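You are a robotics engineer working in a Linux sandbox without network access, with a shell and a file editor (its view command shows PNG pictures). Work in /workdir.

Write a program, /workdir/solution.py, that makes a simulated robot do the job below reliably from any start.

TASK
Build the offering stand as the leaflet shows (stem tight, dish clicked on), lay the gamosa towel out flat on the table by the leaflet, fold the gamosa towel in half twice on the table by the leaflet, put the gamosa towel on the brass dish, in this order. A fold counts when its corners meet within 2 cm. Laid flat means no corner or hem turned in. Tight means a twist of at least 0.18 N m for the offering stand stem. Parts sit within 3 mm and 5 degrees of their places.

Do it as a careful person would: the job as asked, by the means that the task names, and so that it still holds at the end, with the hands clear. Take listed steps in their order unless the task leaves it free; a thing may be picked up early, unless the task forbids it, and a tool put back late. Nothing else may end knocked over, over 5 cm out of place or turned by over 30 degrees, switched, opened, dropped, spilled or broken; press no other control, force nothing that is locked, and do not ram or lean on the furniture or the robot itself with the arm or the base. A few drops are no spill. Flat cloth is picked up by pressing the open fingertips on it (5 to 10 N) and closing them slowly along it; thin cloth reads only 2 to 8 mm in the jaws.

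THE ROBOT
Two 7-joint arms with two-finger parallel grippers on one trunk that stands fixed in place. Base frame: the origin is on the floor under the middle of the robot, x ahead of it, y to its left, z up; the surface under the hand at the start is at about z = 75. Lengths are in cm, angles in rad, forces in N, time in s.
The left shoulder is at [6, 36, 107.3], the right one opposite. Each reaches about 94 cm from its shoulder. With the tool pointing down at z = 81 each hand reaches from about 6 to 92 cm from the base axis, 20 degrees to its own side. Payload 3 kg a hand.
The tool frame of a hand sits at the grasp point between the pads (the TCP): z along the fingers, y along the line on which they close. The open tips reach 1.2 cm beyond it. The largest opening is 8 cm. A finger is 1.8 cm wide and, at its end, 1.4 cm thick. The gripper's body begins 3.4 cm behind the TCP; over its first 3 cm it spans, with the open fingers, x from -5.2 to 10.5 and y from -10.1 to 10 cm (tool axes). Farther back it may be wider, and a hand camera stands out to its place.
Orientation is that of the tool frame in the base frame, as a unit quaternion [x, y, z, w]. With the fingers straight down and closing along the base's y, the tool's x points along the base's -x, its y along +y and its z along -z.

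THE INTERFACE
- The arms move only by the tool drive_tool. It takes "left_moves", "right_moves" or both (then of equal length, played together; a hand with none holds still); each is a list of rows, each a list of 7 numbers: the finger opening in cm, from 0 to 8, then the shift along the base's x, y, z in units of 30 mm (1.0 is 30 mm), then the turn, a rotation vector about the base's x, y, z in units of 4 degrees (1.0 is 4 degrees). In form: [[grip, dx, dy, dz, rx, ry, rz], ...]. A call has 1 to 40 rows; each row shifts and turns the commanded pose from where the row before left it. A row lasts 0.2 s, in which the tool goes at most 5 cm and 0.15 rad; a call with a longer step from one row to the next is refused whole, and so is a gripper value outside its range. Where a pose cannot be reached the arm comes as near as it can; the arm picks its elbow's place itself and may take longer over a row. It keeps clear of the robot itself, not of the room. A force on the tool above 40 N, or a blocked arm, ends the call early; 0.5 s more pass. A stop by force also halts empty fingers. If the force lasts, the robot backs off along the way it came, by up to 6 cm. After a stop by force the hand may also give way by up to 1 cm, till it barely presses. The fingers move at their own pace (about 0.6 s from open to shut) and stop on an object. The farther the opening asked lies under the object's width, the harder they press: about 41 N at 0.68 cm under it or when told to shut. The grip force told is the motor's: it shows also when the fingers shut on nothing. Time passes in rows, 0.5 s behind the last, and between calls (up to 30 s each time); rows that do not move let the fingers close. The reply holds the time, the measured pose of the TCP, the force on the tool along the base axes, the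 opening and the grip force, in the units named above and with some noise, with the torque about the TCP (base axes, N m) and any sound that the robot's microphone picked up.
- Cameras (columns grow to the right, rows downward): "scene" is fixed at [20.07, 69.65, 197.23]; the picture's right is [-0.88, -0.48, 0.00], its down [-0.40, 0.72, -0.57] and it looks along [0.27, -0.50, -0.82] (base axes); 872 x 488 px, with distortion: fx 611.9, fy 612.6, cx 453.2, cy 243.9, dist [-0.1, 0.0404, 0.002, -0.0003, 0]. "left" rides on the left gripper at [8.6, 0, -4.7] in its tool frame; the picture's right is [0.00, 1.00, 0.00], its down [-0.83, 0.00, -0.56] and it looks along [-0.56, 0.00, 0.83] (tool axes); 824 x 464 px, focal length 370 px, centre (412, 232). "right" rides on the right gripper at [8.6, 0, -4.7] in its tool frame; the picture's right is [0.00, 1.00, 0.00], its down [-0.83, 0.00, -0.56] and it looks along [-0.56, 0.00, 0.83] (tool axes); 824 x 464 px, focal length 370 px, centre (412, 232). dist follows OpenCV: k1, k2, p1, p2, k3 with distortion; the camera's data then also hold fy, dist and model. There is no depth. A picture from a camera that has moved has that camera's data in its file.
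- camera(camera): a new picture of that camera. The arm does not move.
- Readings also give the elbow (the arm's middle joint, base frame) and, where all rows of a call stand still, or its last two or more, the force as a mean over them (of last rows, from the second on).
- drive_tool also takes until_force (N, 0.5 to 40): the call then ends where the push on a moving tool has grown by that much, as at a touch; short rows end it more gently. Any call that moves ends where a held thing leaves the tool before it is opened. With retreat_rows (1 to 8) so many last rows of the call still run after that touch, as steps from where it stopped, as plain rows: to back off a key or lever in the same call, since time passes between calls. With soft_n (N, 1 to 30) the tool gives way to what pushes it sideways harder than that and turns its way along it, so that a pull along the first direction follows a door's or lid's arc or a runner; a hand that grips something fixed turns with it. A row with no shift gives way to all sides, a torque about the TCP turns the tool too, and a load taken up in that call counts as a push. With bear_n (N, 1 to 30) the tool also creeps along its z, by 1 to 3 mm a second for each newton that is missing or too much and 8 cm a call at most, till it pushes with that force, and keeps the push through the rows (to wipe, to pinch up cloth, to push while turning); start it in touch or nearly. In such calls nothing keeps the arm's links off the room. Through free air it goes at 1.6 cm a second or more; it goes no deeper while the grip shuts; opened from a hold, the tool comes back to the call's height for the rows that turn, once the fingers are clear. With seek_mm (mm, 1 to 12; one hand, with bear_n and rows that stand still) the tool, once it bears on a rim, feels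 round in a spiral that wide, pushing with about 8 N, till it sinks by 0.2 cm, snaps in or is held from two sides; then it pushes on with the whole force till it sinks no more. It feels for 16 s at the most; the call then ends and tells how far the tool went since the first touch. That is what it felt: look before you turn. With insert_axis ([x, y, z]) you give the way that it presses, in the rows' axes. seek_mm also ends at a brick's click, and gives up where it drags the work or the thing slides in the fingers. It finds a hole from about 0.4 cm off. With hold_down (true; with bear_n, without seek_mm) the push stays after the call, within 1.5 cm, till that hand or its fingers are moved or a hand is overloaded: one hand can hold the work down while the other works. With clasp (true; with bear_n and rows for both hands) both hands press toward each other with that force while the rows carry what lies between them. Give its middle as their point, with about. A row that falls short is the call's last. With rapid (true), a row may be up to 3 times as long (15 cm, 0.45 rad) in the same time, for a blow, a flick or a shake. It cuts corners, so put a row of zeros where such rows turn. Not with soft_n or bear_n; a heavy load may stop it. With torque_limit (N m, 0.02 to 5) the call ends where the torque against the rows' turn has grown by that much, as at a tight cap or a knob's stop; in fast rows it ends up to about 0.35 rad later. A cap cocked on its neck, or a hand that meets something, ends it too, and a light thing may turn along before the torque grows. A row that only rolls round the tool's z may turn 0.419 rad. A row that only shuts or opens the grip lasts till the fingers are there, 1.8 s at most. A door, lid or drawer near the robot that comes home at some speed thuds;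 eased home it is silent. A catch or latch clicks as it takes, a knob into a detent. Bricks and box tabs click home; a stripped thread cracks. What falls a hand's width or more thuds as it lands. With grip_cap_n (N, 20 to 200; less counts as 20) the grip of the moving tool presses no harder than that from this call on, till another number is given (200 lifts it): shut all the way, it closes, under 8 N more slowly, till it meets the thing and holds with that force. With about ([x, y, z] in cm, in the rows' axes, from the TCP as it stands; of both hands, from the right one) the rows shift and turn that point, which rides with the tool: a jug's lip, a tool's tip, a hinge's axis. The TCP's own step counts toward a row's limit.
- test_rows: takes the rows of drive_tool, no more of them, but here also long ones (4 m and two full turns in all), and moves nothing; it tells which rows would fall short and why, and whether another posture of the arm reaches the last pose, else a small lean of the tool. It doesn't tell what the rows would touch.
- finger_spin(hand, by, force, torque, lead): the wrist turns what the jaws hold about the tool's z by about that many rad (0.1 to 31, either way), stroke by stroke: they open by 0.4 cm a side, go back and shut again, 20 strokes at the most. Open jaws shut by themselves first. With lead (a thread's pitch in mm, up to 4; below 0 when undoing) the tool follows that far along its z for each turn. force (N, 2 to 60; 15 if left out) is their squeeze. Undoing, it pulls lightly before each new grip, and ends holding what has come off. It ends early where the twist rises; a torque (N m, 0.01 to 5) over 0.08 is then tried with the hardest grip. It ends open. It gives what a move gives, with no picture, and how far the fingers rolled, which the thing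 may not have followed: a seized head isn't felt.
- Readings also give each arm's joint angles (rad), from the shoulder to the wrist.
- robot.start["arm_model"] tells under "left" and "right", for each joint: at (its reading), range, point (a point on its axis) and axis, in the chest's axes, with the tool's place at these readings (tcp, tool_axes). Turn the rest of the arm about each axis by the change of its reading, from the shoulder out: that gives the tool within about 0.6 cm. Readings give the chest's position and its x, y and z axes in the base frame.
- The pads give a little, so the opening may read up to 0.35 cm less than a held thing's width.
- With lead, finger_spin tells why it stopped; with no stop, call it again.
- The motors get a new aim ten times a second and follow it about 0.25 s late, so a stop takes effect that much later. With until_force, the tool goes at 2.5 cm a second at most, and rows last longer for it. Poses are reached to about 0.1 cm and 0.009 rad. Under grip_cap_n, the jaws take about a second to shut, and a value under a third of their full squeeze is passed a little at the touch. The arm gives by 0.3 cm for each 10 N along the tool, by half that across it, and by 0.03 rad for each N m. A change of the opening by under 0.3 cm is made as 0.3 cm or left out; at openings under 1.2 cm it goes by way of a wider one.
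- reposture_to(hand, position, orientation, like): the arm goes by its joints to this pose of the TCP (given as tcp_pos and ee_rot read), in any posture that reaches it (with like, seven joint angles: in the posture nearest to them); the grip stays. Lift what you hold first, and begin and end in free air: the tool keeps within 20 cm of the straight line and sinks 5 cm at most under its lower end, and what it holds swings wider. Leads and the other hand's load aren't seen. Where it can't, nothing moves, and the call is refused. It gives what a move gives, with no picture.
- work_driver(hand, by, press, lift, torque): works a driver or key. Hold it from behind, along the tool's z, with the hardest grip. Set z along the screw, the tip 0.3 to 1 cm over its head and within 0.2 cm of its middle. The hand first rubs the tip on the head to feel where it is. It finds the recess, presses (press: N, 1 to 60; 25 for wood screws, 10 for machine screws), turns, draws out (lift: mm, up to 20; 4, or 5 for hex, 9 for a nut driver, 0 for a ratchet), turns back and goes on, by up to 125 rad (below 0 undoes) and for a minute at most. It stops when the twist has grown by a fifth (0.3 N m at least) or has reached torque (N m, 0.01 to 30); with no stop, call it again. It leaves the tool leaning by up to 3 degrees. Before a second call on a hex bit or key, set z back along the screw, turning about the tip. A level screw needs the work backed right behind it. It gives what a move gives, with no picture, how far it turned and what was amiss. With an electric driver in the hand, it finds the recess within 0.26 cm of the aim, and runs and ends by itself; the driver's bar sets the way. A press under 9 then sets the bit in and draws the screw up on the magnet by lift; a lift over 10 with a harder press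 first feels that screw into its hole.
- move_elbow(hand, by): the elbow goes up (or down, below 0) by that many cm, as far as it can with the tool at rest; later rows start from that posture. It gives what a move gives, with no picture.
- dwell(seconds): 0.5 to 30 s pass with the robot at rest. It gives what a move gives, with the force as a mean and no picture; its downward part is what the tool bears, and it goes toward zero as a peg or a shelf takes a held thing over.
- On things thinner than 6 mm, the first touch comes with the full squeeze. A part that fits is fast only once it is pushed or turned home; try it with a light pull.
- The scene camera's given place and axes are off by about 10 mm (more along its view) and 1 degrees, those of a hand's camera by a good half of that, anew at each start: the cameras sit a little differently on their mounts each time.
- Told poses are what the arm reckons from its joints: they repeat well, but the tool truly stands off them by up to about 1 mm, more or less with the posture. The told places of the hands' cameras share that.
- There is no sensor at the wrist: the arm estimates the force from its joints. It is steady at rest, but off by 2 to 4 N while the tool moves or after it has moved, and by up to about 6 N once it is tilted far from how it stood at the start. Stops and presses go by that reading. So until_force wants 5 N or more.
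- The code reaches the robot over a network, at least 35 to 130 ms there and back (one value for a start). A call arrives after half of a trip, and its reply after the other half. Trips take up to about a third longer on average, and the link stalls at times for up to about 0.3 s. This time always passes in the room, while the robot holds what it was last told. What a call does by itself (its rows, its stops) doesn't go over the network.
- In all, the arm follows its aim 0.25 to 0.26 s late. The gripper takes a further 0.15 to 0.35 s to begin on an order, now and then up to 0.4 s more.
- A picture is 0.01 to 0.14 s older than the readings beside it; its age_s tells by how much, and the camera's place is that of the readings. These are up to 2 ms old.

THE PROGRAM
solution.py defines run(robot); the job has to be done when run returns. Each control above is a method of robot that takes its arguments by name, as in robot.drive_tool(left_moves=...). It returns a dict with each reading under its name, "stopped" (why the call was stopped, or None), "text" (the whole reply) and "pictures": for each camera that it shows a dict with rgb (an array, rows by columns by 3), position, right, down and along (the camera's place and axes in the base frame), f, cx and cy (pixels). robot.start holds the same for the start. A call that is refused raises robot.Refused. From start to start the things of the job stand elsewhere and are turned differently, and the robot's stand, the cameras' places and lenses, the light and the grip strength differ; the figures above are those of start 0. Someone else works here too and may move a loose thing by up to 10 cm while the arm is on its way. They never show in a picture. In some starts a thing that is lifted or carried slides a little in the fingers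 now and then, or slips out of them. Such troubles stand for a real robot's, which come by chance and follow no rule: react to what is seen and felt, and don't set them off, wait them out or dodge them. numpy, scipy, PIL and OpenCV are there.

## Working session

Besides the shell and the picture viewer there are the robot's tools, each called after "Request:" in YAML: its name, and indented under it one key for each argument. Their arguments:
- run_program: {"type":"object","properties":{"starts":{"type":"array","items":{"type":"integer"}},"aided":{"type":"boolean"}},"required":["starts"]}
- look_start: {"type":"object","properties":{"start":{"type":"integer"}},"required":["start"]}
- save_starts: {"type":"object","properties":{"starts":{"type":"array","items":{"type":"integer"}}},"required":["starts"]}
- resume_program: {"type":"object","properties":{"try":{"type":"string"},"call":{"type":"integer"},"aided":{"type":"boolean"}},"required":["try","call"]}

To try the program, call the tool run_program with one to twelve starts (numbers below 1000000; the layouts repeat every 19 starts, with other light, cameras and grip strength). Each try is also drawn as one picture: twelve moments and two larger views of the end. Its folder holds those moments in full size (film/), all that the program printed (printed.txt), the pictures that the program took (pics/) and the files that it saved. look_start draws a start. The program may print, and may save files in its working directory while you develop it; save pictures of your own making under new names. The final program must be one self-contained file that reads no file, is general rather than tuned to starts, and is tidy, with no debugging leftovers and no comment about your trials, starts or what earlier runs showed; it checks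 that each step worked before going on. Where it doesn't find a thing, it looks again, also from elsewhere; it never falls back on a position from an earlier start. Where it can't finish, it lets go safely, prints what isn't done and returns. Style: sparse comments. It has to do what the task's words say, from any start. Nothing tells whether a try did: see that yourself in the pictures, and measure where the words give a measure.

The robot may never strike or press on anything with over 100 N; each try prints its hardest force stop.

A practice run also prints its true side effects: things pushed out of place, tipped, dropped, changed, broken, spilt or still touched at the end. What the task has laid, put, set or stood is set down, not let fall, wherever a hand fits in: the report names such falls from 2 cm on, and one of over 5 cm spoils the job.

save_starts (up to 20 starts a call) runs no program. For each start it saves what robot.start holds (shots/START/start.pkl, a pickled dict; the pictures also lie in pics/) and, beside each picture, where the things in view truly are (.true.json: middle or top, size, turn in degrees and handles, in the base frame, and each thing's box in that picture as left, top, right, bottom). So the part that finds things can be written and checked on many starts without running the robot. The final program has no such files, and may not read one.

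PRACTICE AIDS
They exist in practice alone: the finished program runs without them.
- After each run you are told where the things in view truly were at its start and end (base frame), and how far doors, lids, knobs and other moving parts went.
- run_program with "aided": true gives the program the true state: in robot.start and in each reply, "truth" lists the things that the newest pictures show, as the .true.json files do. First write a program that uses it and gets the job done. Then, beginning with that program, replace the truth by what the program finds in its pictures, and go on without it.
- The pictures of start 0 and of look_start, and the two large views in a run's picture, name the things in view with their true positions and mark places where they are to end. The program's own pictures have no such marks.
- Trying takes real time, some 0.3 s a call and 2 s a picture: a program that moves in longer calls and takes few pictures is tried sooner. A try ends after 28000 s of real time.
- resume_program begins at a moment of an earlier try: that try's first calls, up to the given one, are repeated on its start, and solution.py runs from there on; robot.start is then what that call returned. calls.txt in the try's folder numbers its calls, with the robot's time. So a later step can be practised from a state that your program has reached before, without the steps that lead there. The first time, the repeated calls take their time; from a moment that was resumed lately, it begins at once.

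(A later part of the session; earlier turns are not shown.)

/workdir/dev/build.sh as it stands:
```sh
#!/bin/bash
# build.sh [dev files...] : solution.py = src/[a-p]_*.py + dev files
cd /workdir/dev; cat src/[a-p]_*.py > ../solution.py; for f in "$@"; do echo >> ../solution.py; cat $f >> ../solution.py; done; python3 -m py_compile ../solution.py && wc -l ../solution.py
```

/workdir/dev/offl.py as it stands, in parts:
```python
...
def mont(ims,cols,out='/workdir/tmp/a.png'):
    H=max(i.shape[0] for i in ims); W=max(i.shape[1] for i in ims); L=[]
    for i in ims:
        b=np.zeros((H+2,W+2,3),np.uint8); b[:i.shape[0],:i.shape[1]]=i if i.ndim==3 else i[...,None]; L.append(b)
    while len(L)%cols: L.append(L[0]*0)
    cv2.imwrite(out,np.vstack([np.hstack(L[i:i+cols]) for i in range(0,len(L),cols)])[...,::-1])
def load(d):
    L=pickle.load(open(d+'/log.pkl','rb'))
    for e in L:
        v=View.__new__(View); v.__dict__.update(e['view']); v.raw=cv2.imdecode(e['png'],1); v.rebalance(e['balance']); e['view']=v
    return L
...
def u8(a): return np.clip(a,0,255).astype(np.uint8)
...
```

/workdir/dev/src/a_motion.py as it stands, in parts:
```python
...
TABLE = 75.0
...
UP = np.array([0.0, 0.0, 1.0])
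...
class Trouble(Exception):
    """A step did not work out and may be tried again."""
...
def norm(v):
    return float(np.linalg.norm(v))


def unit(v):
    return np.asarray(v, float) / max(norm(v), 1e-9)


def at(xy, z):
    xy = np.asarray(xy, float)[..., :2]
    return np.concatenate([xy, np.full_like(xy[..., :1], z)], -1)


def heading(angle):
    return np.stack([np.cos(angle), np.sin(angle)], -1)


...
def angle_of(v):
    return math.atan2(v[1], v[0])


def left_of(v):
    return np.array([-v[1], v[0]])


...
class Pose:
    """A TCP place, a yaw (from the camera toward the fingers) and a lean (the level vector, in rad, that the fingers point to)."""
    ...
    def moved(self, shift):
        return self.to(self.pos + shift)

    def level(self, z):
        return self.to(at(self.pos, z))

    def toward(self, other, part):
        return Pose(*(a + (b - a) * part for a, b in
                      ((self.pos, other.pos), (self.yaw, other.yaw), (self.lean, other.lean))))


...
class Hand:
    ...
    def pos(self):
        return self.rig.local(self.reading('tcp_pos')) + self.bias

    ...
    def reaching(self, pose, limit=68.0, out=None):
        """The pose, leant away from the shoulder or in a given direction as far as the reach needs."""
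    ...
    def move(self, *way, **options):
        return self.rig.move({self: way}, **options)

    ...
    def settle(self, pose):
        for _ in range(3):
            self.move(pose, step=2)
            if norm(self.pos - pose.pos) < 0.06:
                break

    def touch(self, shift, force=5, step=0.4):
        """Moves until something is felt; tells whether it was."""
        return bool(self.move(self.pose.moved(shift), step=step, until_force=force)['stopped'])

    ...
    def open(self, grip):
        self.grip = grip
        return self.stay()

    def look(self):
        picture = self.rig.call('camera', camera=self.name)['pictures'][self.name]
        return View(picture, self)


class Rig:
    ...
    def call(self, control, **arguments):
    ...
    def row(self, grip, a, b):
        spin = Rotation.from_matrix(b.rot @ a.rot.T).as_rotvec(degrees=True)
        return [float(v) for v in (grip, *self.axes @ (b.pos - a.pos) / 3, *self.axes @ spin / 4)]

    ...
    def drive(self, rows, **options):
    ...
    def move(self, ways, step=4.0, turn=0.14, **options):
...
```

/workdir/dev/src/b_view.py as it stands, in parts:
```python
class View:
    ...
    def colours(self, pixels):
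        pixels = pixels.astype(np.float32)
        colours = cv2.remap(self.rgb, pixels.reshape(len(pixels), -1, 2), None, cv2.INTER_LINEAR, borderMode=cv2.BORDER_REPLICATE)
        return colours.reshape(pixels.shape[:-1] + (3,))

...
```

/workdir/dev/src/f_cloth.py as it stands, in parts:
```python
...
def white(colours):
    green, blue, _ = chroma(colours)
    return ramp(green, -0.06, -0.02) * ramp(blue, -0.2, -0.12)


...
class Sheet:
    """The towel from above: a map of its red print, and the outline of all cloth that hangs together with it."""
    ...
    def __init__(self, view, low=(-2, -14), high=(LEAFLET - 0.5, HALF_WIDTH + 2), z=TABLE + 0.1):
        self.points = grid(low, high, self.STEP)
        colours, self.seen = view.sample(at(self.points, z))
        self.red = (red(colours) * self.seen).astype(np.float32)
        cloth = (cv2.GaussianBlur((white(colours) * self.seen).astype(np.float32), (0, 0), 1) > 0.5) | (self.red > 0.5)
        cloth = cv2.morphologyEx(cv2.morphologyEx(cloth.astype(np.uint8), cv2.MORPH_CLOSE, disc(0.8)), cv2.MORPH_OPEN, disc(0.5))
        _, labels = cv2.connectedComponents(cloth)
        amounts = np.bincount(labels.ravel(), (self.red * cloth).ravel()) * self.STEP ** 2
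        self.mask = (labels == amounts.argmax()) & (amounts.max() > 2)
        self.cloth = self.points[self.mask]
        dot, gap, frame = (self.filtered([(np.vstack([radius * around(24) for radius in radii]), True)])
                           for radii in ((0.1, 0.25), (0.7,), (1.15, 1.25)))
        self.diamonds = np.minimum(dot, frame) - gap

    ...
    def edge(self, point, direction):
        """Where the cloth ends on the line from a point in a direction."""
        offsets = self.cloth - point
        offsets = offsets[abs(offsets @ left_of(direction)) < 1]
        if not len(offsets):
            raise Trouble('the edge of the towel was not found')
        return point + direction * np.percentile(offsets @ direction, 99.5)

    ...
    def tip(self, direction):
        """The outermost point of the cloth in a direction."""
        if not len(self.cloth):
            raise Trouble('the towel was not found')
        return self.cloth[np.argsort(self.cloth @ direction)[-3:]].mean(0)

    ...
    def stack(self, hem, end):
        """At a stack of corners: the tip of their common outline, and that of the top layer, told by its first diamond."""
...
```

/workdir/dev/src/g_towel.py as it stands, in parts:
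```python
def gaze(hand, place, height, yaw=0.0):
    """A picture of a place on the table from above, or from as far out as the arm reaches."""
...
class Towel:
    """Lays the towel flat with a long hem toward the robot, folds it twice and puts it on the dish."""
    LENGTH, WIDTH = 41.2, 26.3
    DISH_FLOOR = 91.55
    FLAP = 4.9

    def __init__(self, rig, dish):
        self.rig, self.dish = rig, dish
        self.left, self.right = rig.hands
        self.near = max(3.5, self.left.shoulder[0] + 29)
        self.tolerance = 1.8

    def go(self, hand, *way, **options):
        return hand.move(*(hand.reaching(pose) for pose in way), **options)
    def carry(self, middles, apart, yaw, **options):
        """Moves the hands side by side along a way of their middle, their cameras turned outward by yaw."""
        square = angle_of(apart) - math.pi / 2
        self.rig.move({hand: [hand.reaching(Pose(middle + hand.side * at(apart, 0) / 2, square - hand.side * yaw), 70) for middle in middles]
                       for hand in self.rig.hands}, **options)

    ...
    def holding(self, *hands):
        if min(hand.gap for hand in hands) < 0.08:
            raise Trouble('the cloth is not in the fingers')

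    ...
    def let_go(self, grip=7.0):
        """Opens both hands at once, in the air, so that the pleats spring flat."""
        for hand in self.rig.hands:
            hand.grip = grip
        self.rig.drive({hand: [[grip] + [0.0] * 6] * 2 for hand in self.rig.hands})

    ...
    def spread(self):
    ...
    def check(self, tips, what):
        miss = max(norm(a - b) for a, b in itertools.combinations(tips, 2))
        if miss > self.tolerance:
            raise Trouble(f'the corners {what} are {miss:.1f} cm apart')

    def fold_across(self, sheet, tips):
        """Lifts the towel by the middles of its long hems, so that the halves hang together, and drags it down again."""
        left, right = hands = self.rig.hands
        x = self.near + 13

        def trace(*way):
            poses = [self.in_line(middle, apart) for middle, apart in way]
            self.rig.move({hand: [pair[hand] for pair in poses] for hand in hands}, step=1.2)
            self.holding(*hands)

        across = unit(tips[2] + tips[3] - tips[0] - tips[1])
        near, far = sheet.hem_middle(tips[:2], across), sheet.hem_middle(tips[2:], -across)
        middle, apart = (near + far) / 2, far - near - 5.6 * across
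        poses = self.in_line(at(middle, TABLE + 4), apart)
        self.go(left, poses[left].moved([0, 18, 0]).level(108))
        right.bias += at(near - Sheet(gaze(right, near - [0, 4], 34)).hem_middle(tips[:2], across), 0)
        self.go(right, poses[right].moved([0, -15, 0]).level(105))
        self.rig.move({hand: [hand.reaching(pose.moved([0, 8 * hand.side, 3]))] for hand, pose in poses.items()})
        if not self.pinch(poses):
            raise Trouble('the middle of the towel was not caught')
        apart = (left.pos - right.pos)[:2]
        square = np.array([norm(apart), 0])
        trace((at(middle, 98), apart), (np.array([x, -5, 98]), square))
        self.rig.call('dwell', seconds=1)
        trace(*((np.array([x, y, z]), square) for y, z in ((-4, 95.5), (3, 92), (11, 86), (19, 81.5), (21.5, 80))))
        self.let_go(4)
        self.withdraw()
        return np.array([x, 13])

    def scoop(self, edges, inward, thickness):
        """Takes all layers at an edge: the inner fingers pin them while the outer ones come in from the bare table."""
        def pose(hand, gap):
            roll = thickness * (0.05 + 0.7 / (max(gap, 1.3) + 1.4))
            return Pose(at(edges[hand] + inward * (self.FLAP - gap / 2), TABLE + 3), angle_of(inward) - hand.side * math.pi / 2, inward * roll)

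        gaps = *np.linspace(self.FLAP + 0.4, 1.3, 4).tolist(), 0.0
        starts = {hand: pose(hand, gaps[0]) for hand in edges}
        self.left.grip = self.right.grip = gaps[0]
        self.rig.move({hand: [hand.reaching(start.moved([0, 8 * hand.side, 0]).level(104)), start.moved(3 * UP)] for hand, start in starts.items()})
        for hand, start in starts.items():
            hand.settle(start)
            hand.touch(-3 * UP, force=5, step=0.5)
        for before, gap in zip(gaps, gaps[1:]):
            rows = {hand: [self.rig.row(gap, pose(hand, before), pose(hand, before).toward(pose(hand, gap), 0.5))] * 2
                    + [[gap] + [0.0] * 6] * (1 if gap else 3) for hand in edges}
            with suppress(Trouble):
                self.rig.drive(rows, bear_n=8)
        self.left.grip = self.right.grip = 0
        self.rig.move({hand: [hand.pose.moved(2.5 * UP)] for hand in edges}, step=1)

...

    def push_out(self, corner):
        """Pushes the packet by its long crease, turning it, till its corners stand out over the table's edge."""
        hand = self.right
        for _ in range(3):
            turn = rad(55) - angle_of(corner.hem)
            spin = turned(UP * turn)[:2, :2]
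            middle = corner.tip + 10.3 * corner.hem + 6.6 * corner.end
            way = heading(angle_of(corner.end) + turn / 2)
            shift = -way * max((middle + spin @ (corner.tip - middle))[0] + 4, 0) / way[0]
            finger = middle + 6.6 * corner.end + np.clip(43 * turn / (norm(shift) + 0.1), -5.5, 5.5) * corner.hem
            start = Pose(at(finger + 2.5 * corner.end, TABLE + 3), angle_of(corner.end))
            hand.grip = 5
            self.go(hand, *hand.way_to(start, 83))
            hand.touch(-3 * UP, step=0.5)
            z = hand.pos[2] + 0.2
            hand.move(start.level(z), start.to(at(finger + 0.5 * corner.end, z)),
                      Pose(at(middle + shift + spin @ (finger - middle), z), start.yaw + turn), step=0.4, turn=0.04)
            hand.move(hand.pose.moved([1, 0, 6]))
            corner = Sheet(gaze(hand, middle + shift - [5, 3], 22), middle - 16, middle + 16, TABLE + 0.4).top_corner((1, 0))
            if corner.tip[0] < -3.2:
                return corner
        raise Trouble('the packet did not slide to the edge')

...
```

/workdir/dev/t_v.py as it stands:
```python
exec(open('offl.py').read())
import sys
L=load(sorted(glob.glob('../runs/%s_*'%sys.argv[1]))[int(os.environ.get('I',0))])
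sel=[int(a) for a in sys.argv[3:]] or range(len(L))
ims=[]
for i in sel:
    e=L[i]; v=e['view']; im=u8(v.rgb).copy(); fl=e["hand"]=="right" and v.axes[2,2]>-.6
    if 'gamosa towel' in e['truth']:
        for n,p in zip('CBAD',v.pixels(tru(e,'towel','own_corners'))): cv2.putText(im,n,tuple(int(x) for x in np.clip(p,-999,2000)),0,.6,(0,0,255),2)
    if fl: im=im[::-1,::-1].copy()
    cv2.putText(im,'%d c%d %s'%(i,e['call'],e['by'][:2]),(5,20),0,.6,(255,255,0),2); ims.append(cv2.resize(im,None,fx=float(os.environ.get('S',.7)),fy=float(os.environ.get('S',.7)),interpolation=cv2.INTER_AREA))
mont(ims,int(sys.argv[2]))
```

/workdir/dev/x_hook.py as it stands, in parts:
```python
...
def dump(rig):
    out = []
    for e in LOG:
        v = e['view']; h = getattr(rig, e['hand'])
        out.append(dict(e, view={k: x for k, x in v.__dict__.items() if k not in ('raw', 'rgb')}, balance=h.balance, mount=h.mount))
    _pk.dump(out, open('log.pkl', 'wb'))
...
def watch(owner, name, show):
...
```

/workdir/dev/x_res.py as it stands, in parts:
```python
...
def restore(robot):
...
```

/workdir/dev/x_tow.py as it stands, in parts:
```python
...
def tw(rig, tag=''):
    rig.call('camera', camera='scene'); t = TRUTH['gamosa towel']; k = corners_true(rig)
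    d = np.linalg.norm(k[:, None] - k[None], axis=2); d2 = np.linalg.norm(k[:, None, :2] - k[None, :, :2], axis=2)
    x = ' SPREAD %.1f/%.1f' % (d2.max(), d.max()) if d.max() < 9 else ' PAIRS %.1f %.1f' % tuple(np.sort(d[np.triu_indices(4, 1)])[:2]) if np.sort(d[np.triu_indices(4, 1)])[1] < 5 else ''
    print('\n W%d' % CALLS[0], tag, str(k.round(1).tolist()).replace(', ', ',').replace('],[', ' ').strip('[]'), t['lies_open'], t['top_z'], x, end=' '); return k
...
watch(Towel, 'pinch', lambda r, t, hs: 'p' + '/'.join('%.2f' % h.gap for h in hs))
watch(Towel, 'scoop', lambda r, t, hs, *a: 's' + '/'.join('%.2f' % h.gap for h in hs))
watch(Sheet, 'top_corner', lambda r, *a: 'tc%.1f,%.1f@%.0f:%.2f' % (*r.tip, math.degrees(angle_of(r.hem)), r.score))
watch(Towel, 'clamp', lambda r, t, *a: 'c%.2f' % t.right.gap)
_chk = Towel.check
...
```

Request:
run_program:
  starts: [0]
  aided: true

```text
start 0: the program ran to its end; ended at 12 s after 31 calls; force stops 0; side effects: none; picture: runs/106_start0/film.png
truly, at the start (base frame, cm): offering stand foot middle [77.1, -29.2, 80.3], turned -91.0 degrees; petal ring middle [59.9, -17.0, 75.6], turned -21.0 degrees; silver collar middle [61.4, -27.8, 76.0], turned -9.0 degrees; offering stand stem middle [60.2, -37.5, 77.4], turned -160.0 degrees; brass dish middle [74.0, -4.0, 76.7], turned -90.0 degrees; gamosa towel middle [67.5, 26.8, 76.9], its own corners [[61.2, 30.7, 76.1], [61.1, 17.8, 78.3], [70.0, 12.1, 76.1], [73.4, 31.9, 75.1]], 28% lying open; table by the leaflet top [74.5, 0.0, 75.0], turned -90.0 degrees; brass dish top [74.0, -4.0, 76.5], turned -90.0 degrees
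truly, at the end (base frame, cm): offering stand foot middle [77.1, -29.2, 80.3], turned -91.0 degrees; petal ring middle [59.9, -17.0, 75.6], turned -21.0 degrees; silver collar middle [61.4, -27.8, 76.0], turned -9.0 degrees; offering stand stem middle [60.2, -37.5, 77.4], turned -160.0 degrees; brass dish middle [74.0, -4.0, 76.7], turned -90.0 degrees; gamosa towel middle [67.5, 26.8, 76.9], its own corners [[61.2, 30.7, 76.1], [61.1, 17.8, 78.3], [70.0, 12.1, 76.1], [73.4, 31.9, 75.1]], 28% lying open; table by the leaflet top [74.5, 0.0, 75.0], turned -90.0 degrees; brass dish top [74.0, -4.0, 76.5], turned -90.0 degrees
left hand would fall short: row 2 (row 2: the arm would meet the robot's body; short by 1.5 cm and 0.0 rad; no clear posture reaches the last pose from here; it does with the tool turned by [-0.157, 0.209, 0.0] rad about the base axes)
right hand would fall short: row 2 (row 2: the arm would meet the robot's body; short by 1.4 cm and 0.0 rad; no clear posture reaches the last pose from here; it does with the tool turned by [-0.157, 0.209, 0.0] rad about the base axes)
35 40 ['ok', 'lBrB', 'lB', 'lBrB']
35 50 ['lBrB', 'lBrB', 'lBrB', 'lBrB']
45 40 ['ok', 'ok', 'ok', 'lBrB']
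45 50 ['ok', 'lBrB', 'rB', 'lBrB']
55 40 ['ok', 'ok', 'ok', 'ok']
55 50 ['rj', 'rj', 'rj', 'rj']
```

```bash
cd /workdir; python3 - <<'E'
import cv2,numpy as np
ims=[cv2.resize(cv2.imread(f'shots/{i}/pics/000_left.png'),(330,186),interpolation=cv2.INTER_AREA) for i in range(19)]
ims.append(np.zeros_like(ims[0]))
cv2.imwrite('tmp/a.png',np.vstack([np.hstack(ims[i:i+5]) for i in range(0,20,5)]))
E
cat dev/src/b_view.py | sed -n 1,160p
```

```text
class View:
    """A hand camera's picture, with its pose corrected for how the camera sits on its mount."""

    def __init__(self, picture, hand):
        self.raw = np.ascontiguousarray(picture['rgb'], np.uint8)
        self.told_eye = hand.rig.local(picture['position']) + hand.bias
        self.told_axes = hand.rig.axes.T @ np.array([picture[key] for key in ('right', 'down', 'along')], float).T
        self.focal, self.centre = picture['f'], np.array([picture['cx'], picture['cy']]) - 0.5
        self.remount(hand.mount)
        self.rebalance(hand.balance)

    def remount(self, mount):
        self.eye = self.told_eye + self.told_axes @ mount[:3]
        self.axes = self.told_axes @ turned(mount[3:])

    def rebalance(self, balance):
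        self.rgb = cv2.GaussianBlur(np.minimum(self.raw * balance, 255).astype(np.float32), (0, 0), 0.6)

    def pixels(self, points):
        local = (np.asarray(points, float) - self.eye) @ self.axes
        return local[..., :2] / np.maximum(local[..., 2:], 1e-3) * self.focal + self.centre

    def rays(self, pixels):
        flat = (np.asarray(pixels, float) - self.centre) / self.focal
        rays = np.concatenate([flat, np.ones_like(flat[..., :1])], -1) @ self.axes.T
        return rays / np.linalg.norm(rays, axis=-1, keepdims=True)

    def clear(self, pixels, floor=FINGER_ROW):
        """Whether pixels lie in the picture and above the band that the fingers travel in."""
        u, v = pixels[..., 0], pixels[..., 1]
        height, width = self.raw.shape[:2]
        return (u > 2) & (u < width - 3) & (v > 2) & (v < min(floor, height - 3))

    def colours(self, pixels):
        pixels = pixels.astype(np.float32)
        colours = cv2.remap(self.rgb, pixels.reshape(len(pixels), -1, 2), None, cv2.INTER_LINEAR, borderMode=cv2.BORDER_REPLICATE)
        return colours.reshape(pixels.shape[:-1] + (3,))

    def sample(self, points, floor=FINGER_ROW):
        pixels = self.pixels(points)
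        return self.colours(pixels), self.clear(pixels, floor)


def steepest_rise(profile):
    rise = np.maximum(np.diff(profile), 0)
    first = max(rise.argmax() - 2, 0)
    weights = rise[first:first + 5] + 1e-6
    return first + 0.5 + weights @ np.arange(len(weights)) / weights.sum()


def find_pads(views):
    """The outer tip corners of the two open pads in the picture, and the colour of the grey fingers beside them."""
    stack = np.array([view.raw for view in views])
    colour, brightest = stack.mean(0), cv2.GaussianBlur(stack.max((0, 3)).astype(np.float32), (0, 0), 0.8)
    grey = colour.max(2)
    dark = (brightest < 1.5 * np.percentile(brightest[340:], 6) + 12).astype(np.uint8)
    dark[:280] = 0
    count, labels, stats, middles = cv2.connectedComponentsWithStats(cv2.morphologyEx(dark, cv2.MORPH_OPEN, np.ones((9, 9))))
    corners, greys = [], []
    for side in (-1, 1):
        pad = max(range(1, count), key=lambda i: stats[i, 4] * ((middles[i, 0] - views[0].centre[0]) * side > 0))
        rows, columns = np.nonzero(labels == pad)
        top = int(np.percentile(rows, 2))
        lines = np.arange(top + 8, min(top + 38, rows.max()))
        rough = [side * (side * columns[rows == v]).max() for v in lines]
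        edge = np.polyfit(lines, [u + side * (steepest_rise(grey[v, u + side * np.arange(-5, 7)]) - 5)
                                  for u, v in zip(rough, lines)], 1)
        tip = np.median([top + 4 - steepest_rise(grey[top + 4 - np.arange(14), int(np.polyval(edge, top)) - side * i])
                         for i in range(10, 28)])
        corners.append([np.polyval(edge, tip), tip])
        greys += [colour[v, u + side * 9] for u, v in zip(rough, lines)]
    return np.array(corners), np.median(greys, 0)


def match_features(views):
    sift = cv2.SIFT_create(2500, contrastThreshold=0.02)
    features, pairs = [], []
    for view in views:
        points, looks = sift.detectAndCompute(cv2.cvtColor(view.raw[:FINGER_ROW], cv2.COLOR_RGB2GRAY), None)
        features.append((view, np.array([point.pt for point in points]) - 0.25, looks))
    for (a, pixels_a, looks_a), (b, pixels_b, looks_b) in itertools.combinations(features, 2):
        good = [(best.queryIdx, best.trainIdx) for best, second in cv2.BFMatcher().knnMatch(looks_a, looks_b, k=2)
                if best.distance < 0.8 * second.distance]
        if good and norm(a.told_eye - b.told_eye) > 2:
            first, second = np.array(good).T
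            pairs.append((a, b, pixels_a[first], pixels_b[second]))
    return pairs


def calibrate(hand, views):
    """Finds the camera's white balance and its offset on its mount, with the hand still at the last view.

    The offset puts the pads where they are seen and makes the sight lines of matching features meet.
    """
    corners, grey = find_pads(views)
    pads = hand.pos + (PAD_CORNER * [[1, -1, 1], [1, 1, 1]]) @ hand.rot.T
    pairs = match_features(views)

    def misses(mount):
        for view in views:
            view.remount(mount)
        out = []
        for a, b, pixels_a, pixels_b in pairs:
            base, ray_a, ray_b = unit(b.eye - a.eye), a.rays(pixels_a), b.rays(pixels_b)
            plane_a, plane_b = np.cross(base, ray_a), np.cross(base, ray_b)
            out.append((plane_a * ray_b).sum(1) * a.focal / np.sqrt((plane_a ** 2 + plane_b ** 2).sum(1)))
        return np.concatenate(out)

    def costs(mount):
        seen = misses(mount)[keep] / noise
        return np.concatenate([np.arcsinh(seen) * math.sqrt(60 / max(len(seen), 60)),
                               (views[-1].pixels(pads) - corners).ravel() / 0.7, mount / usual])

    mount, usual = np.zeros(6), np.array([0.5, 0.5, 1.0, 0.01, 0.01, 0.01])
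    for gate, noise in ((0, 1.0), (12, 2.0), (4, 0.8), (1.5, 0.4)):
        keep = abs(misses(mount)) < gate
        mount = least_squares(costs, mount, x_scale=usual).x
    hand.mount, hand.balance = mount, grey.max() / grey
    for view in views:
        view.remount(hand.mount)
        view.rebalance(hand.balance)


def chroma(colours):
    """Log ratios of green to red and of blue to green, and the log brightness."""
    logs = np.log(colours + 6)
    return logs[..., 1] - logs[..., 0], logs[..., 2] - logs[..., 1], logs[..., 0]


def find_table(views):
    """The middle of the table's near edge and the table's yaw, from where its wood ends in all views."""
    step = 0.5
    points = grid((-20, -100), (140, 100), step)
    slopes, counts = np.zeros(points.shape, np.float32), np.full(points.shape[:2], 1.5, np.float32)
    for view in views:
        colours, clear = view.sample(at(points, TABLE))
        green, _, light = chroma(colours)
        wood = cv2.GaussianBlur(0.7 * light - 4 * green, (0, 0), 1)
        clear = cv2.erode(clear.astype(np.uint8), np.ones((5, 5)))
        slopes += np.tanh(np.stack(np.gradient(wood), -1) / 0.1) * clear[..., None]
        counts += clear
    slopes /= counts[..., None]

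    def best_at(yaw):
        axes = np.array([heading(yaw), left_of(heading(yaw))])
        places = grid((-10, -110), (130, 110), step) @ axes
        index = ((places - points[0, 0]) / step)[..., ::-1].astype(np.float32)
        ahead, aside = np.moveaxis(cv2.remap(slopes, index, None, cv2.INTER_LINEAR) @ axes.T, -1, 0)
        half, deep = round(HALF_WIDTH / step), round(LEAFLET / step)
        sides = np.roll(cv2.blur(aside, (1, deep)), -deep // 2, 0)
        score = (cv2.blur(ahead, (2 * half, 1)) + 0.5 * (np.roll(sides, half, 1) - np.roll(sides, -half, 1))
                 - 0.3 * np.roll(cv2.blur(ahead, (half, 1)), -deep, 0))
        best = np.unravel_index(score.argmax(), score.shape)
        return float(score[best]), yaw, places[best]

    _, yaw, _ = max(best_at(yaw) for yaw in np.radians(np.arange(-75, 76, 1.5)))
    score, yaw, origin = max(best_at(yaw + extra) for extra in np.radians(np.arange(-1, 1.1, 0.25)))
    return origin, yaw, score
```

View /workdir/tmp/a.png

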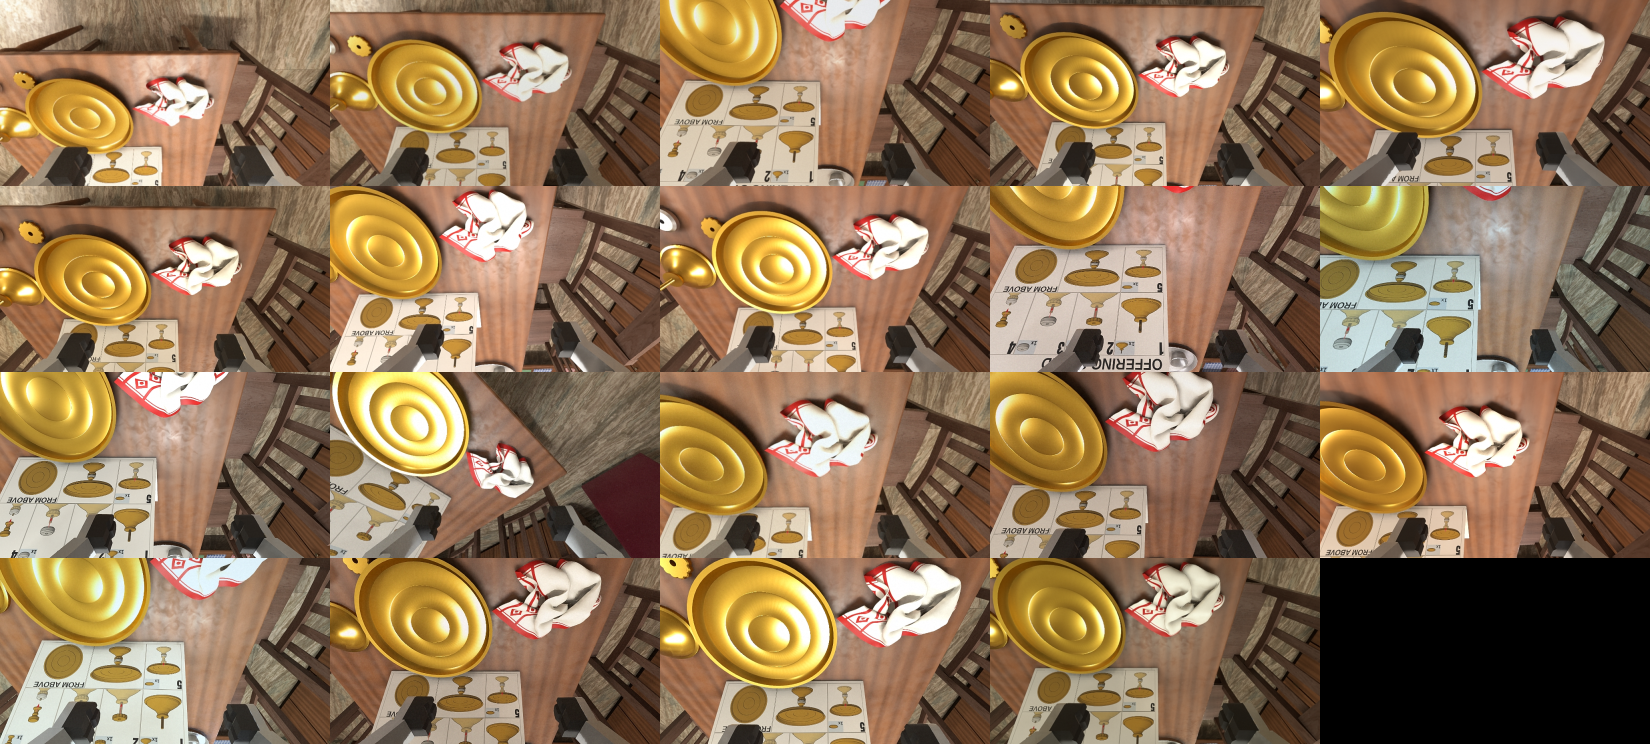

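```bash
cd /workdir/dev; cp src/g_towel.py ../tmp/g_towel_106.py; python3 - <<'E'
import re
s=open('src/g_towel.py').read()
a=s.index("    def scoop(self"); b=s.index("    def push_out(self")
new='''    def slanted(self, hand, pos):
        """The lean at which a lower finger gets under overhanging cloth while the gripper clears table and robot."""
        return Pose(pos, rad(45) - hand.side * math.pi / 2, heading(rad(45)) * rad(42))

    def clamp(self, spots, least):
        """Takes overhanging cloth by its faces: the lower fingers come under it and lift it against the upper ones."""
        def along(*shifts):
            return {hand: [self.slanted(hand, at(spot, TABLE) + shift) for shift in shifts] for hand, spot in spots.items()}

        for hand in spots:
            hand.grip = 6.5
        self.rig.move(along((4, 0, 22), (-1.5, -1.5, 10), (-1.8, -1.8, 1.2)), step=3)
        self.rig.move(along((0, 0, 0.9), (-0.2, -0.2, 3.2)), step=0.6)
        self.dev_mid()
        self.grasp(spots, 0)
        if min(hand.gap for hand in spots) < least:
            raise Trouble('not all layers are in the fingers')

    def dev_mid(self): pass

    def grasp(self, hands, grip):
        for hand in hands:
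            hand.grip = grip
        self.rig.drive({hand: [[grip] + [0.0] * 6] * 2 for hand in hands})

    def pair(self, sheet, hem, end):
        """The tips of both layers at a corner of the first fold; a hidden one is as much shorter as the top one is longer."""
        outer, top = sheet.stack(hem, end)
        hidden = 2 * max((sheet.edge(top + 3 * end, hem) - outer) @ hem - 20.5, 0) * ((top - outer) @ hem < 0.5)
        self.check([top, outer + hidden * hem], 'of the first fold')
        return outer, top, outer + hidden * hem

    def take_hem(self, middle):
        """Clamps the overhanging hem at both ends; tells how its tips lie from the right hand, along the hem and the end."""
        sheet = Sheet(gaze(self.left, middle - [5, 0], 38), (-7, -14), z=TABLE + 0.15)
        end = unit(sheet.tip((1, -1)) - sheet.tip((-1, -1)))
        self.pair(sheet, left_of(end), -end)
        tips = np.array(self.pair(sheet, left_of(end), end))
        crease = sheet.edge(tips[0] + 4 * end, left_of(end))
        edges = [sheet.edge(point, -end) for point in (crease - 3.5 * left_of(end), tips[0] + 2.6 * left_of(end) + 3 * end)]
        hem = unit(edges[0] - edges[1])
        axes = np.array([hem, -left_of(hem)])
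        spots = {hand: edge + 2.3 * axes[1] for hand, edge in zip(self.rig.hands, edges)}
        if max(spot[0] for spot in spots.values()) > 0.1:
            raise Trouble('the hem does not stand out over the edge')
        self.clamp(spots, 0.15)
        return (tips - spots[self.right]) @ axes.T

    def fold_along(self, middle):
        """Lifts the doubled towel by its near hem, drags the far half into its place and brings the hem back onto it."""
        left, right = hands = self.rig.hands
        held = self.take_hem(middle)
        x, y, span = 2.5, 11, norm(left.pos - right.pos) - 0.2

        def trace(*way, hem=np.array([0, 1])):
            def pose(hand, pos, hanging):
                pose = self.slanted(hand, pos + at(hem, 0) * span * (hand is left))
                return hand.reaching(pose.toward(Pose(pose.pos, -hand.side * math.pi / 2, (0, rad(40))), hanging), 70.5)

            self.rig.move({hand: [pose(hand, np.array(pos), hanging) for *pos, hanging in way] for hand in hands}, step=1.2)
            self.holding(*hands)

        trace((x, right.pos[1], 86, 0.3), (x + 2, y, 96, 1), (x, y, 102.5, 1))
        self.rig.call('dwell', seconds=1)
        self.dev_at('hang')
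        trace(*((x + ahead, y, z, 1) for ahead, z in ((1, 99), (8, 95), (16, 89), (23, 84.5))))
        self.dev_at('dragged')
        trace((x + 16, y, 85.5, 1))
        self.dev_at('back')
        lower = self.dev_lower()
        hem = np.array([0, 1]); axes = np.array([hem, -left_of(hem)])
        goal = lower - held[0] @ axes
        trace((*goal + 4 * axes[1], 83, 0.4), (*goal, 79.8, 0), hem=hem)
        self.dev_at('over')
        self.grasp(hands, 5)
        self.rig.move({hand: [hand.pose.moved([-2.5, -2.5, 0]), hand.pose.moved([-2.5, -2.5, 8])] for hand in hands}, step=1)
        self.dev_at('released')

'''
s=s[:a]+new+s[b:]
s=s.replace("        x = self.near + 13\n\n        def trace","        x = self.WIDTH / 2 - 3.6\n\n        def trace").replace("    FLAP = 4.9\n","")
open('src/g_towel.py','w').write(s)
f=open('src/f_cloth.py').read()
f=f.replace("""        cloth = (cv2.GaussianBlur((white(colours) * self.seen).astype(np.float32), (0, 0), 1) > 0.5) | (self.red > 0.5)
""","""        pale = white(colours) * self.seen
        pale *= (self.points[..., 0] > 0.8) | (colours[..., 1] > 0.8 * np.percentile(colours[..., 1] * pale, 98))
        cloth = (cv2.GaussianBlur(pale.astype(np.float32), (0, 0), 1) > 0.5) | (self.red > 0.5)
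""")
open('src/f_cloth.py','w').write(f)
t=open('x_tow.py').read()
t=t.replace("watch(Towel, 'scoop', lambda r, t, hs, *a: 's' + '/'.join('%.2f' % h.gap for h in hs))\n","")
t=t.replace("watch(Towel, 'clamp', lambda r, t, *a: 'c%.2f' % t.right.gap)","watch(Towel, 'clamp', lambda r, t, hs, *a: 'c' + '/'.join('%.2f' % h.gap for h in hs))")
open('x_tow.py','w').write(t)
E
cat > x_e1.py <<'E'
def run(robot):
    rig, dish = restore(robot); t = Towel(rig, dish); t.tolerance = 9
    try:
        m = t.fold_across(*t.spread())
        gaze(t.left, m - [5, 0], 38)
    except Trouble as e: print('TROUBLE', e); tw(rig)
    finally: dump(rig)
E
./build.sh x_hook.py x_res.py x_tow.py x_e1.py
```

```text
1659 ../solution.py
```

Request:
resume_program:
  try: "061_start100"
  call: 262
  aided: true

```text
start 100: the program ran to its end; ended at 494 s after 29 calls; force stops 0; side effects: none; picture: runs/107_start100/film.png
truly, at the start (base frame, cm): offering stand foot middle [61.0, -39.9, 80.3], turned -91.0 degrees; petal ring middle [43.5, -27.0, 75.6], turned 20.0 degrees; silver collar middle [43.2, -37.3, 76.0], turned -3.0 degrees; offering stand stem middle [45.6, -47.0, 77.5], turned -105.0 degrees; brass dish middle [59.0, -14.0, 76.7], turned -90.0 degrees; gamosa towel middle [52.5, 16.8, 76.9], its own corners [[46.2, 20.7, 76.1], [46.1, 7.8, 78.3], [55.0, 2.1, 76.1], [58.4, 21.9, 75.1]], 28% lying open; table by the leaflet top [59.5, -10.0, 75.0], turned -90.0 degrees; brass dish top [59.0, -14.0, 76.5], turned -90.0 degrees
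truly, at the end (base frame, cm): offering stand foot middle [61.0, -40.3, 80.3], turned -83.0 degrees; brass dish middle [61.0, -40.3, 91.7], turned -123.0 degrees; gamosa towel middle [47.1, 4.4, 75.0], its own corners [[60.3, -5.8, 75.1], [59.2, -5.3, 75.1], [36.1, -4.4, 70.9], [35.1, -5.6, 72.3]], 49% lying open; table by the leaflet top [59.5, -10.0, 75.0], turned -90.0 degrees; brass dish top [61.0, -40.3, 91.5], turned -123.0 degrees; offering stand leaflet middle [85.0, -10.0, 88.3], turned -90.0 degrees
<2.4,-3.0L37:0.93 3.8,38.5R-43:0.92 30.1,36.9L-137:0.85 28.9,-4.2R135:0.83> hm3.62,17.75 hm29.73,16.42 hm3.71,17.72 p0.22/0.25 
 W26 fold_across 22.8,3.7,75.1 21.7,4.2,75.1 -1.4,5.1,70.9 -2.4,3.9,72.3 0.49 76.7  PAIRS 1.2 2.1
```

```bash
cd /workdir/dev; S=1 python3 t_v.py 107 1 2
```

```text
(no output)
```

View /workdir/tmp/a.png

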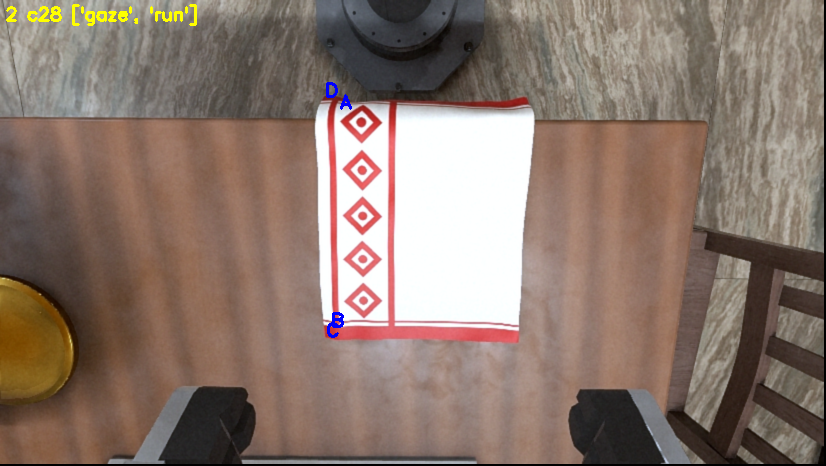

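View /workdir/runs/107_start100/film.png

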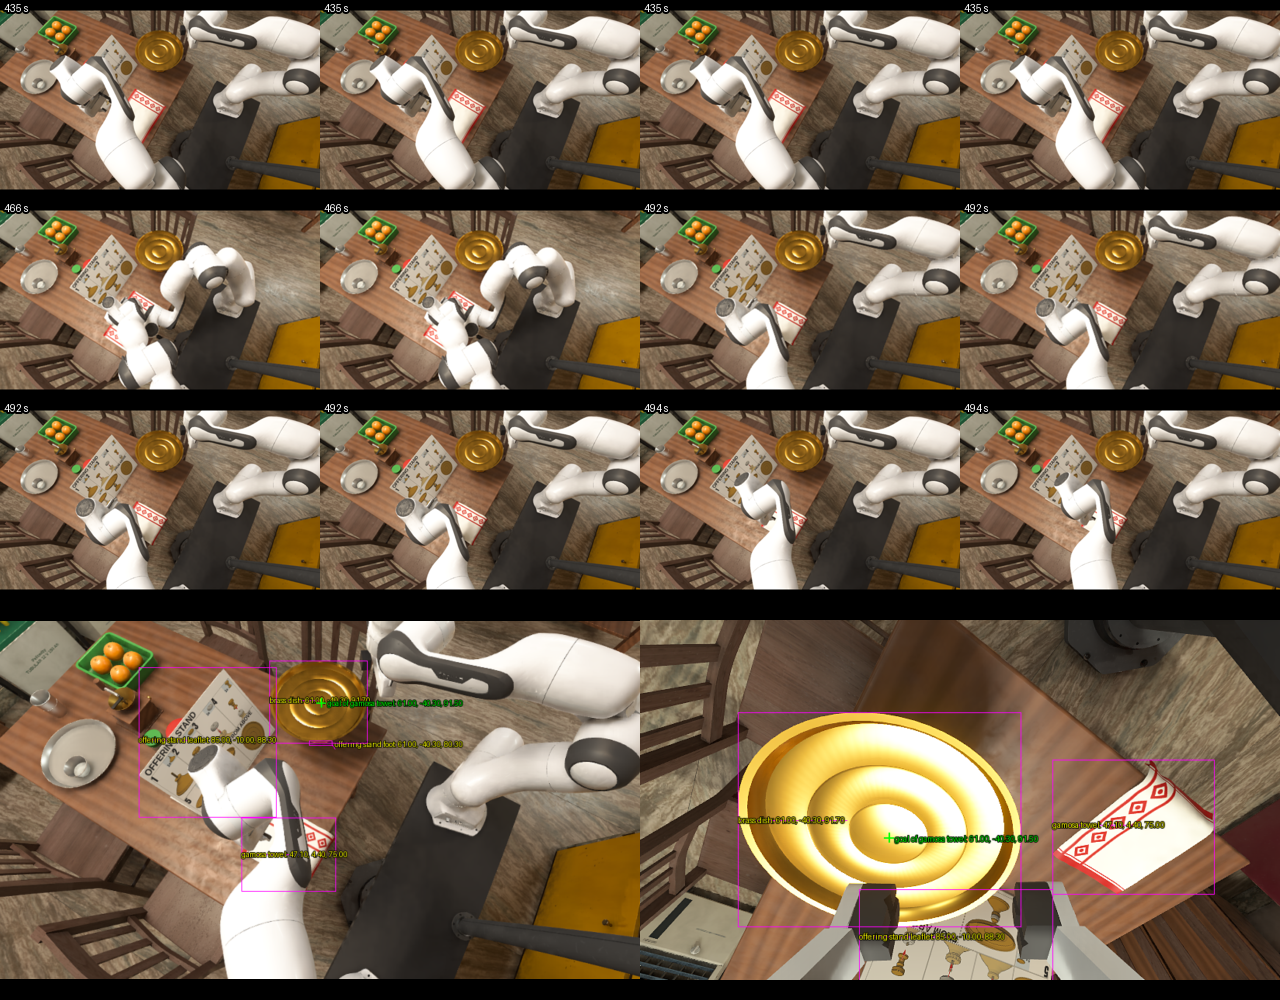

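```bash
cd /workdir/dev
cp src/g_towel.py ../tmp/g_towel_107.py; for r in 096 100 101 102; do ls ../runs/${r}_*/pics | tr '\n' ' '; echo; done; sed -n 286,305p ../runs/101_start100/calls.txt | cut -c1-260
```

```text
340_scene.json 340_scene.png 341_scene.json 341_scene.png 343_left.json 343_left.png 355_scene.json 355_scene.png 359_scene.json 359_scene.png 361_scene.json 361_scene.png 362_right.json 362_right.png 363_left.json 363_left.png 365_scene.json 365_scene.png 366_right.json 366_right.png 367_left.json 367_left.png 374_left.json 374_left.png 375_scene.json 375_scene.png 
312_left.json 312_left.png 313_scene.json 313_scene.png 315_left.json 315_left.png 318_right.json 318_right.png 340_scene.json 340_scene.png 342_left.json 342_left.png 359_right.json 359_right.png 360_scene.json 360_scene.png 
341_scene.json 341_scene.png 342_scene.json 342_scene.png 355_scene.json 355_scene.png 357_scene.json 357_scene.png 358_left.json 358_left.png 359_right.json 359_right.png 
341_scene.json 341_scene.png 343_left.json 343_left.png 363_right.json 363_right.png 365_scene.json 365_scene.png 366_right.json 366_right.png 373_left.json 373_left.png 374_scene.json 374_scene.png 
286 488.6 s drive_tool
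287 491.5 s reposture_to
288 491.6 s camera
289 491.8 s camera
290 496.4 s drive_tool
291 497.4 s drive_tool
292 499.1 s drive_tool
293 500.1 s drive_tool
294 501.1 s drive_tool
295 501.9 s drive_tool
296 503.5 s drive_tool
297 505.3 s drive_tool
298 507.1 s drive_tool
299 508.8 s drive_tool
300 510.4 s drive_tool
301 511.7 s drive_tool
302 511.8 s camera
303 513.0 s drive_tool
304 513.2 s camera
305 513.3 s camera
```

```bash
cd /workdir; python3 - <<'E'
import cv2,numpy as np
fs=['runs/101_start100/pics/358_left.png','runs/101_start100/pics/359_right.png','runs/096_start100/pics/362_right.png','runs/100_start100/pics/359_right.png']
ims=[cv2.imread(f) for f in fs]
cv2.imwrite('tmp/a.png',np.vstack([np.hstack(ims[i:i+2]) for i in (0,2)]))
E
```

```text
(no output)
```

View /workdir/tmp/a.png

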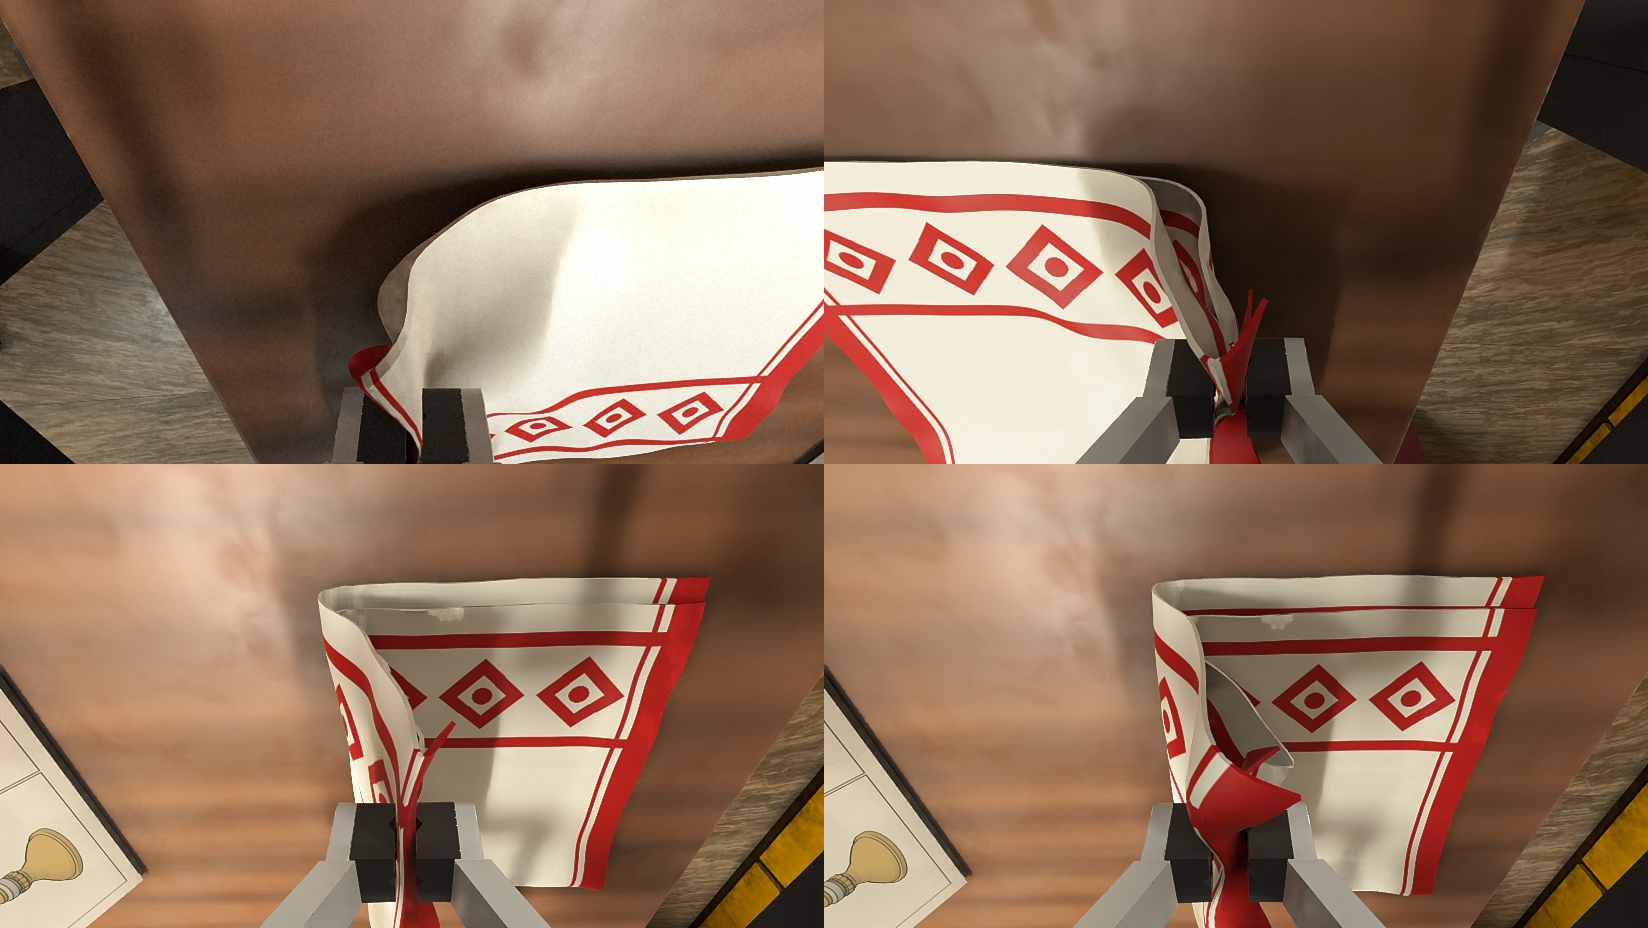

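```bash
cd /workdir/dev; cp ../tmp/g_towel_106.py src/g_towel.py; cat > x_s.py <<'E'
def scoop_test(t, flap=4.1, reach=(17.4, 6.2), thick=0.22, bear=8, gaps=None, pics=True, full=True, ref='outer', out=0.4):
    rig = t.rig; L, R = hands = rig.hands
    C, B, A, D = tw(rig, 'start')[:, :2]
    hem = unit([0.02, 1]); inward = -left_of(hem)
    o = np.minimum(A, D); crease = np.array([(A[0] + D[0]) / 2 + .2, o[1] + 21.1])
    def edge(r, f):
        k = r / 21.1
        return np.array([f(A[0], D[0]) * (1 - k) + crease[0] * k, o[1] + r])
    edges = {h: edge(r, min) for h, r in zip(hands, reach)}
    flaps = {h: flap + (edge(r, max)[0] - edges[h][0]) * (ref == 'inner') for h, r in zip(hands, reach)}
    def pose(hand, gap):
        roll = thick * (0.05 + 0.7 / (max(gap, 1.3) + 1.4))
        return Pose(at(edges[hand] + inward * (flaps[hand] - gap / 2), TABLE + 3), angle_of(inward) - hand.side * math.pi / 2, inward * roll)
    G = {h: [*np.linspace(flaps[h] + out, 1.3, gaps or 4).tolist(), 0.0] for h in hands}
    starts = {h: pose(h, G[h][0]) for h in hands}
    for h in hands: h.grip = G[h][0]
    rig.move({h: [h.reaching(s.moved([0, 8 * h.side, 0]).level(104)), s.moved(3 * UP)] for h, s in starts.items()})
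    for h, s in starts.items(): h.settle(s); h.touch(-3 * UP, force=5, step=0.5)
    for i in range(len(G[L]) - 1):
        rows = {h: [rig.row(G[h][i + 1], pose(h, G[h][i]), pose(h, G[h][i]).toward(pose(h, G[h][i + 1]), 0.5))] * 2 + [[G[h][i + 1]] + [0.0] * 6] * (1 if G[h][i + 1] else 3) for h in hands}
        with suppress(Trouble): rig.drive(rows, bear_n=bear)
        print('z%.2f/%.2f' % (L.pos[2], R.pos[2]), end=' ')
        if pics: L.look(); R.look()
    L.grip = R.grip = 0
    rig.move({h: [h.pose.moved(2.5 * UP)] for h in hands}, step=1)
    print('GAPS', L.gap, R.gap)
    if pics: L.look(); R.look()
    if full: finish(t, (np.array([A, D]) - edges[R] - inward * flaps[R]).mean(0))
def finish(t, held):
    rig = t.rig; left, right = rig.hands
    middle, apart = (left.pos + right.pos) / 2 + [5, 0, 0], (left.pos - right.pos)[:2]
    x, y, span = 2.5, 13, norm(apart)
    t.carry([at(middle, 88), np.array([x + 3, y, 98]), np.array([x, y, 100.5])], (0, span), rad(90), step=2)
    rig.call('dwell', seconds=.5)
    t.carry([np.array([x + a, y, z]) for a, z in ((1, 98), (8, 94), (16, 88.5), (23, 84), (17, 84.5))], (0, span), rad(90), step=1.3)
    k = tw(rig, 'landed'); right.look()
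    goal = k[:2, :2].mean(0) - held + [0, span / 2]
    t.carry([at(goal + [3, 0], 82.5), at(goal, 80.5)], (0, span), rad(90), step=1)
    t.let_go(); tw(rig, 'end'); right.look()
def run(robot):
    rig, dish = restore(robot); t = Towel(rig, dish); t.tolerance = 9; t0 = _tm.time()
    v = VARIANTS[int(round(robot.start['clock'] * 10)) % len(VARIANTS)] if len(VARIANTS) > 1 and 'clock' in robot.start else VARIANTS[-1]
    print(v, _tm.strftime('%H:%M:%S'))
    try: scoop_test(t, **v)
    except Trouble as e: print('TROUBLE', e); tw(rig)
    finally: dump(rig); print(_tm.strftime('%H:%M:%S'))
E
cat > x_v.py <<'E'
VARIANTS = [dict(flap=4.1)]
E
./build.sh x_hook.py x_res.py x_tow.py x_v.py x_s.py; cat > t_j.py <<'E'
exec(open('offl.py').read())
import sys
rows=[]
for r in sys.argv[1:]:
    L=load(sorted(glob.glob('../runs/%s_*'%r))[0])
    for h in ('left','right'):
        ims=[cv2.resize(u8(e['view'].rgb)[190:464,242:582],None,fx=.8,fy=.8,interpolation=cv2.INTER_AREA) for e in L if e['hand']==h][:7]
        ims+=[np.zeros_like(ims[0])]*(7-len(ims)); rows+=ims
mont(rows,7)
E
```

```text
1693 ../solution.py
```

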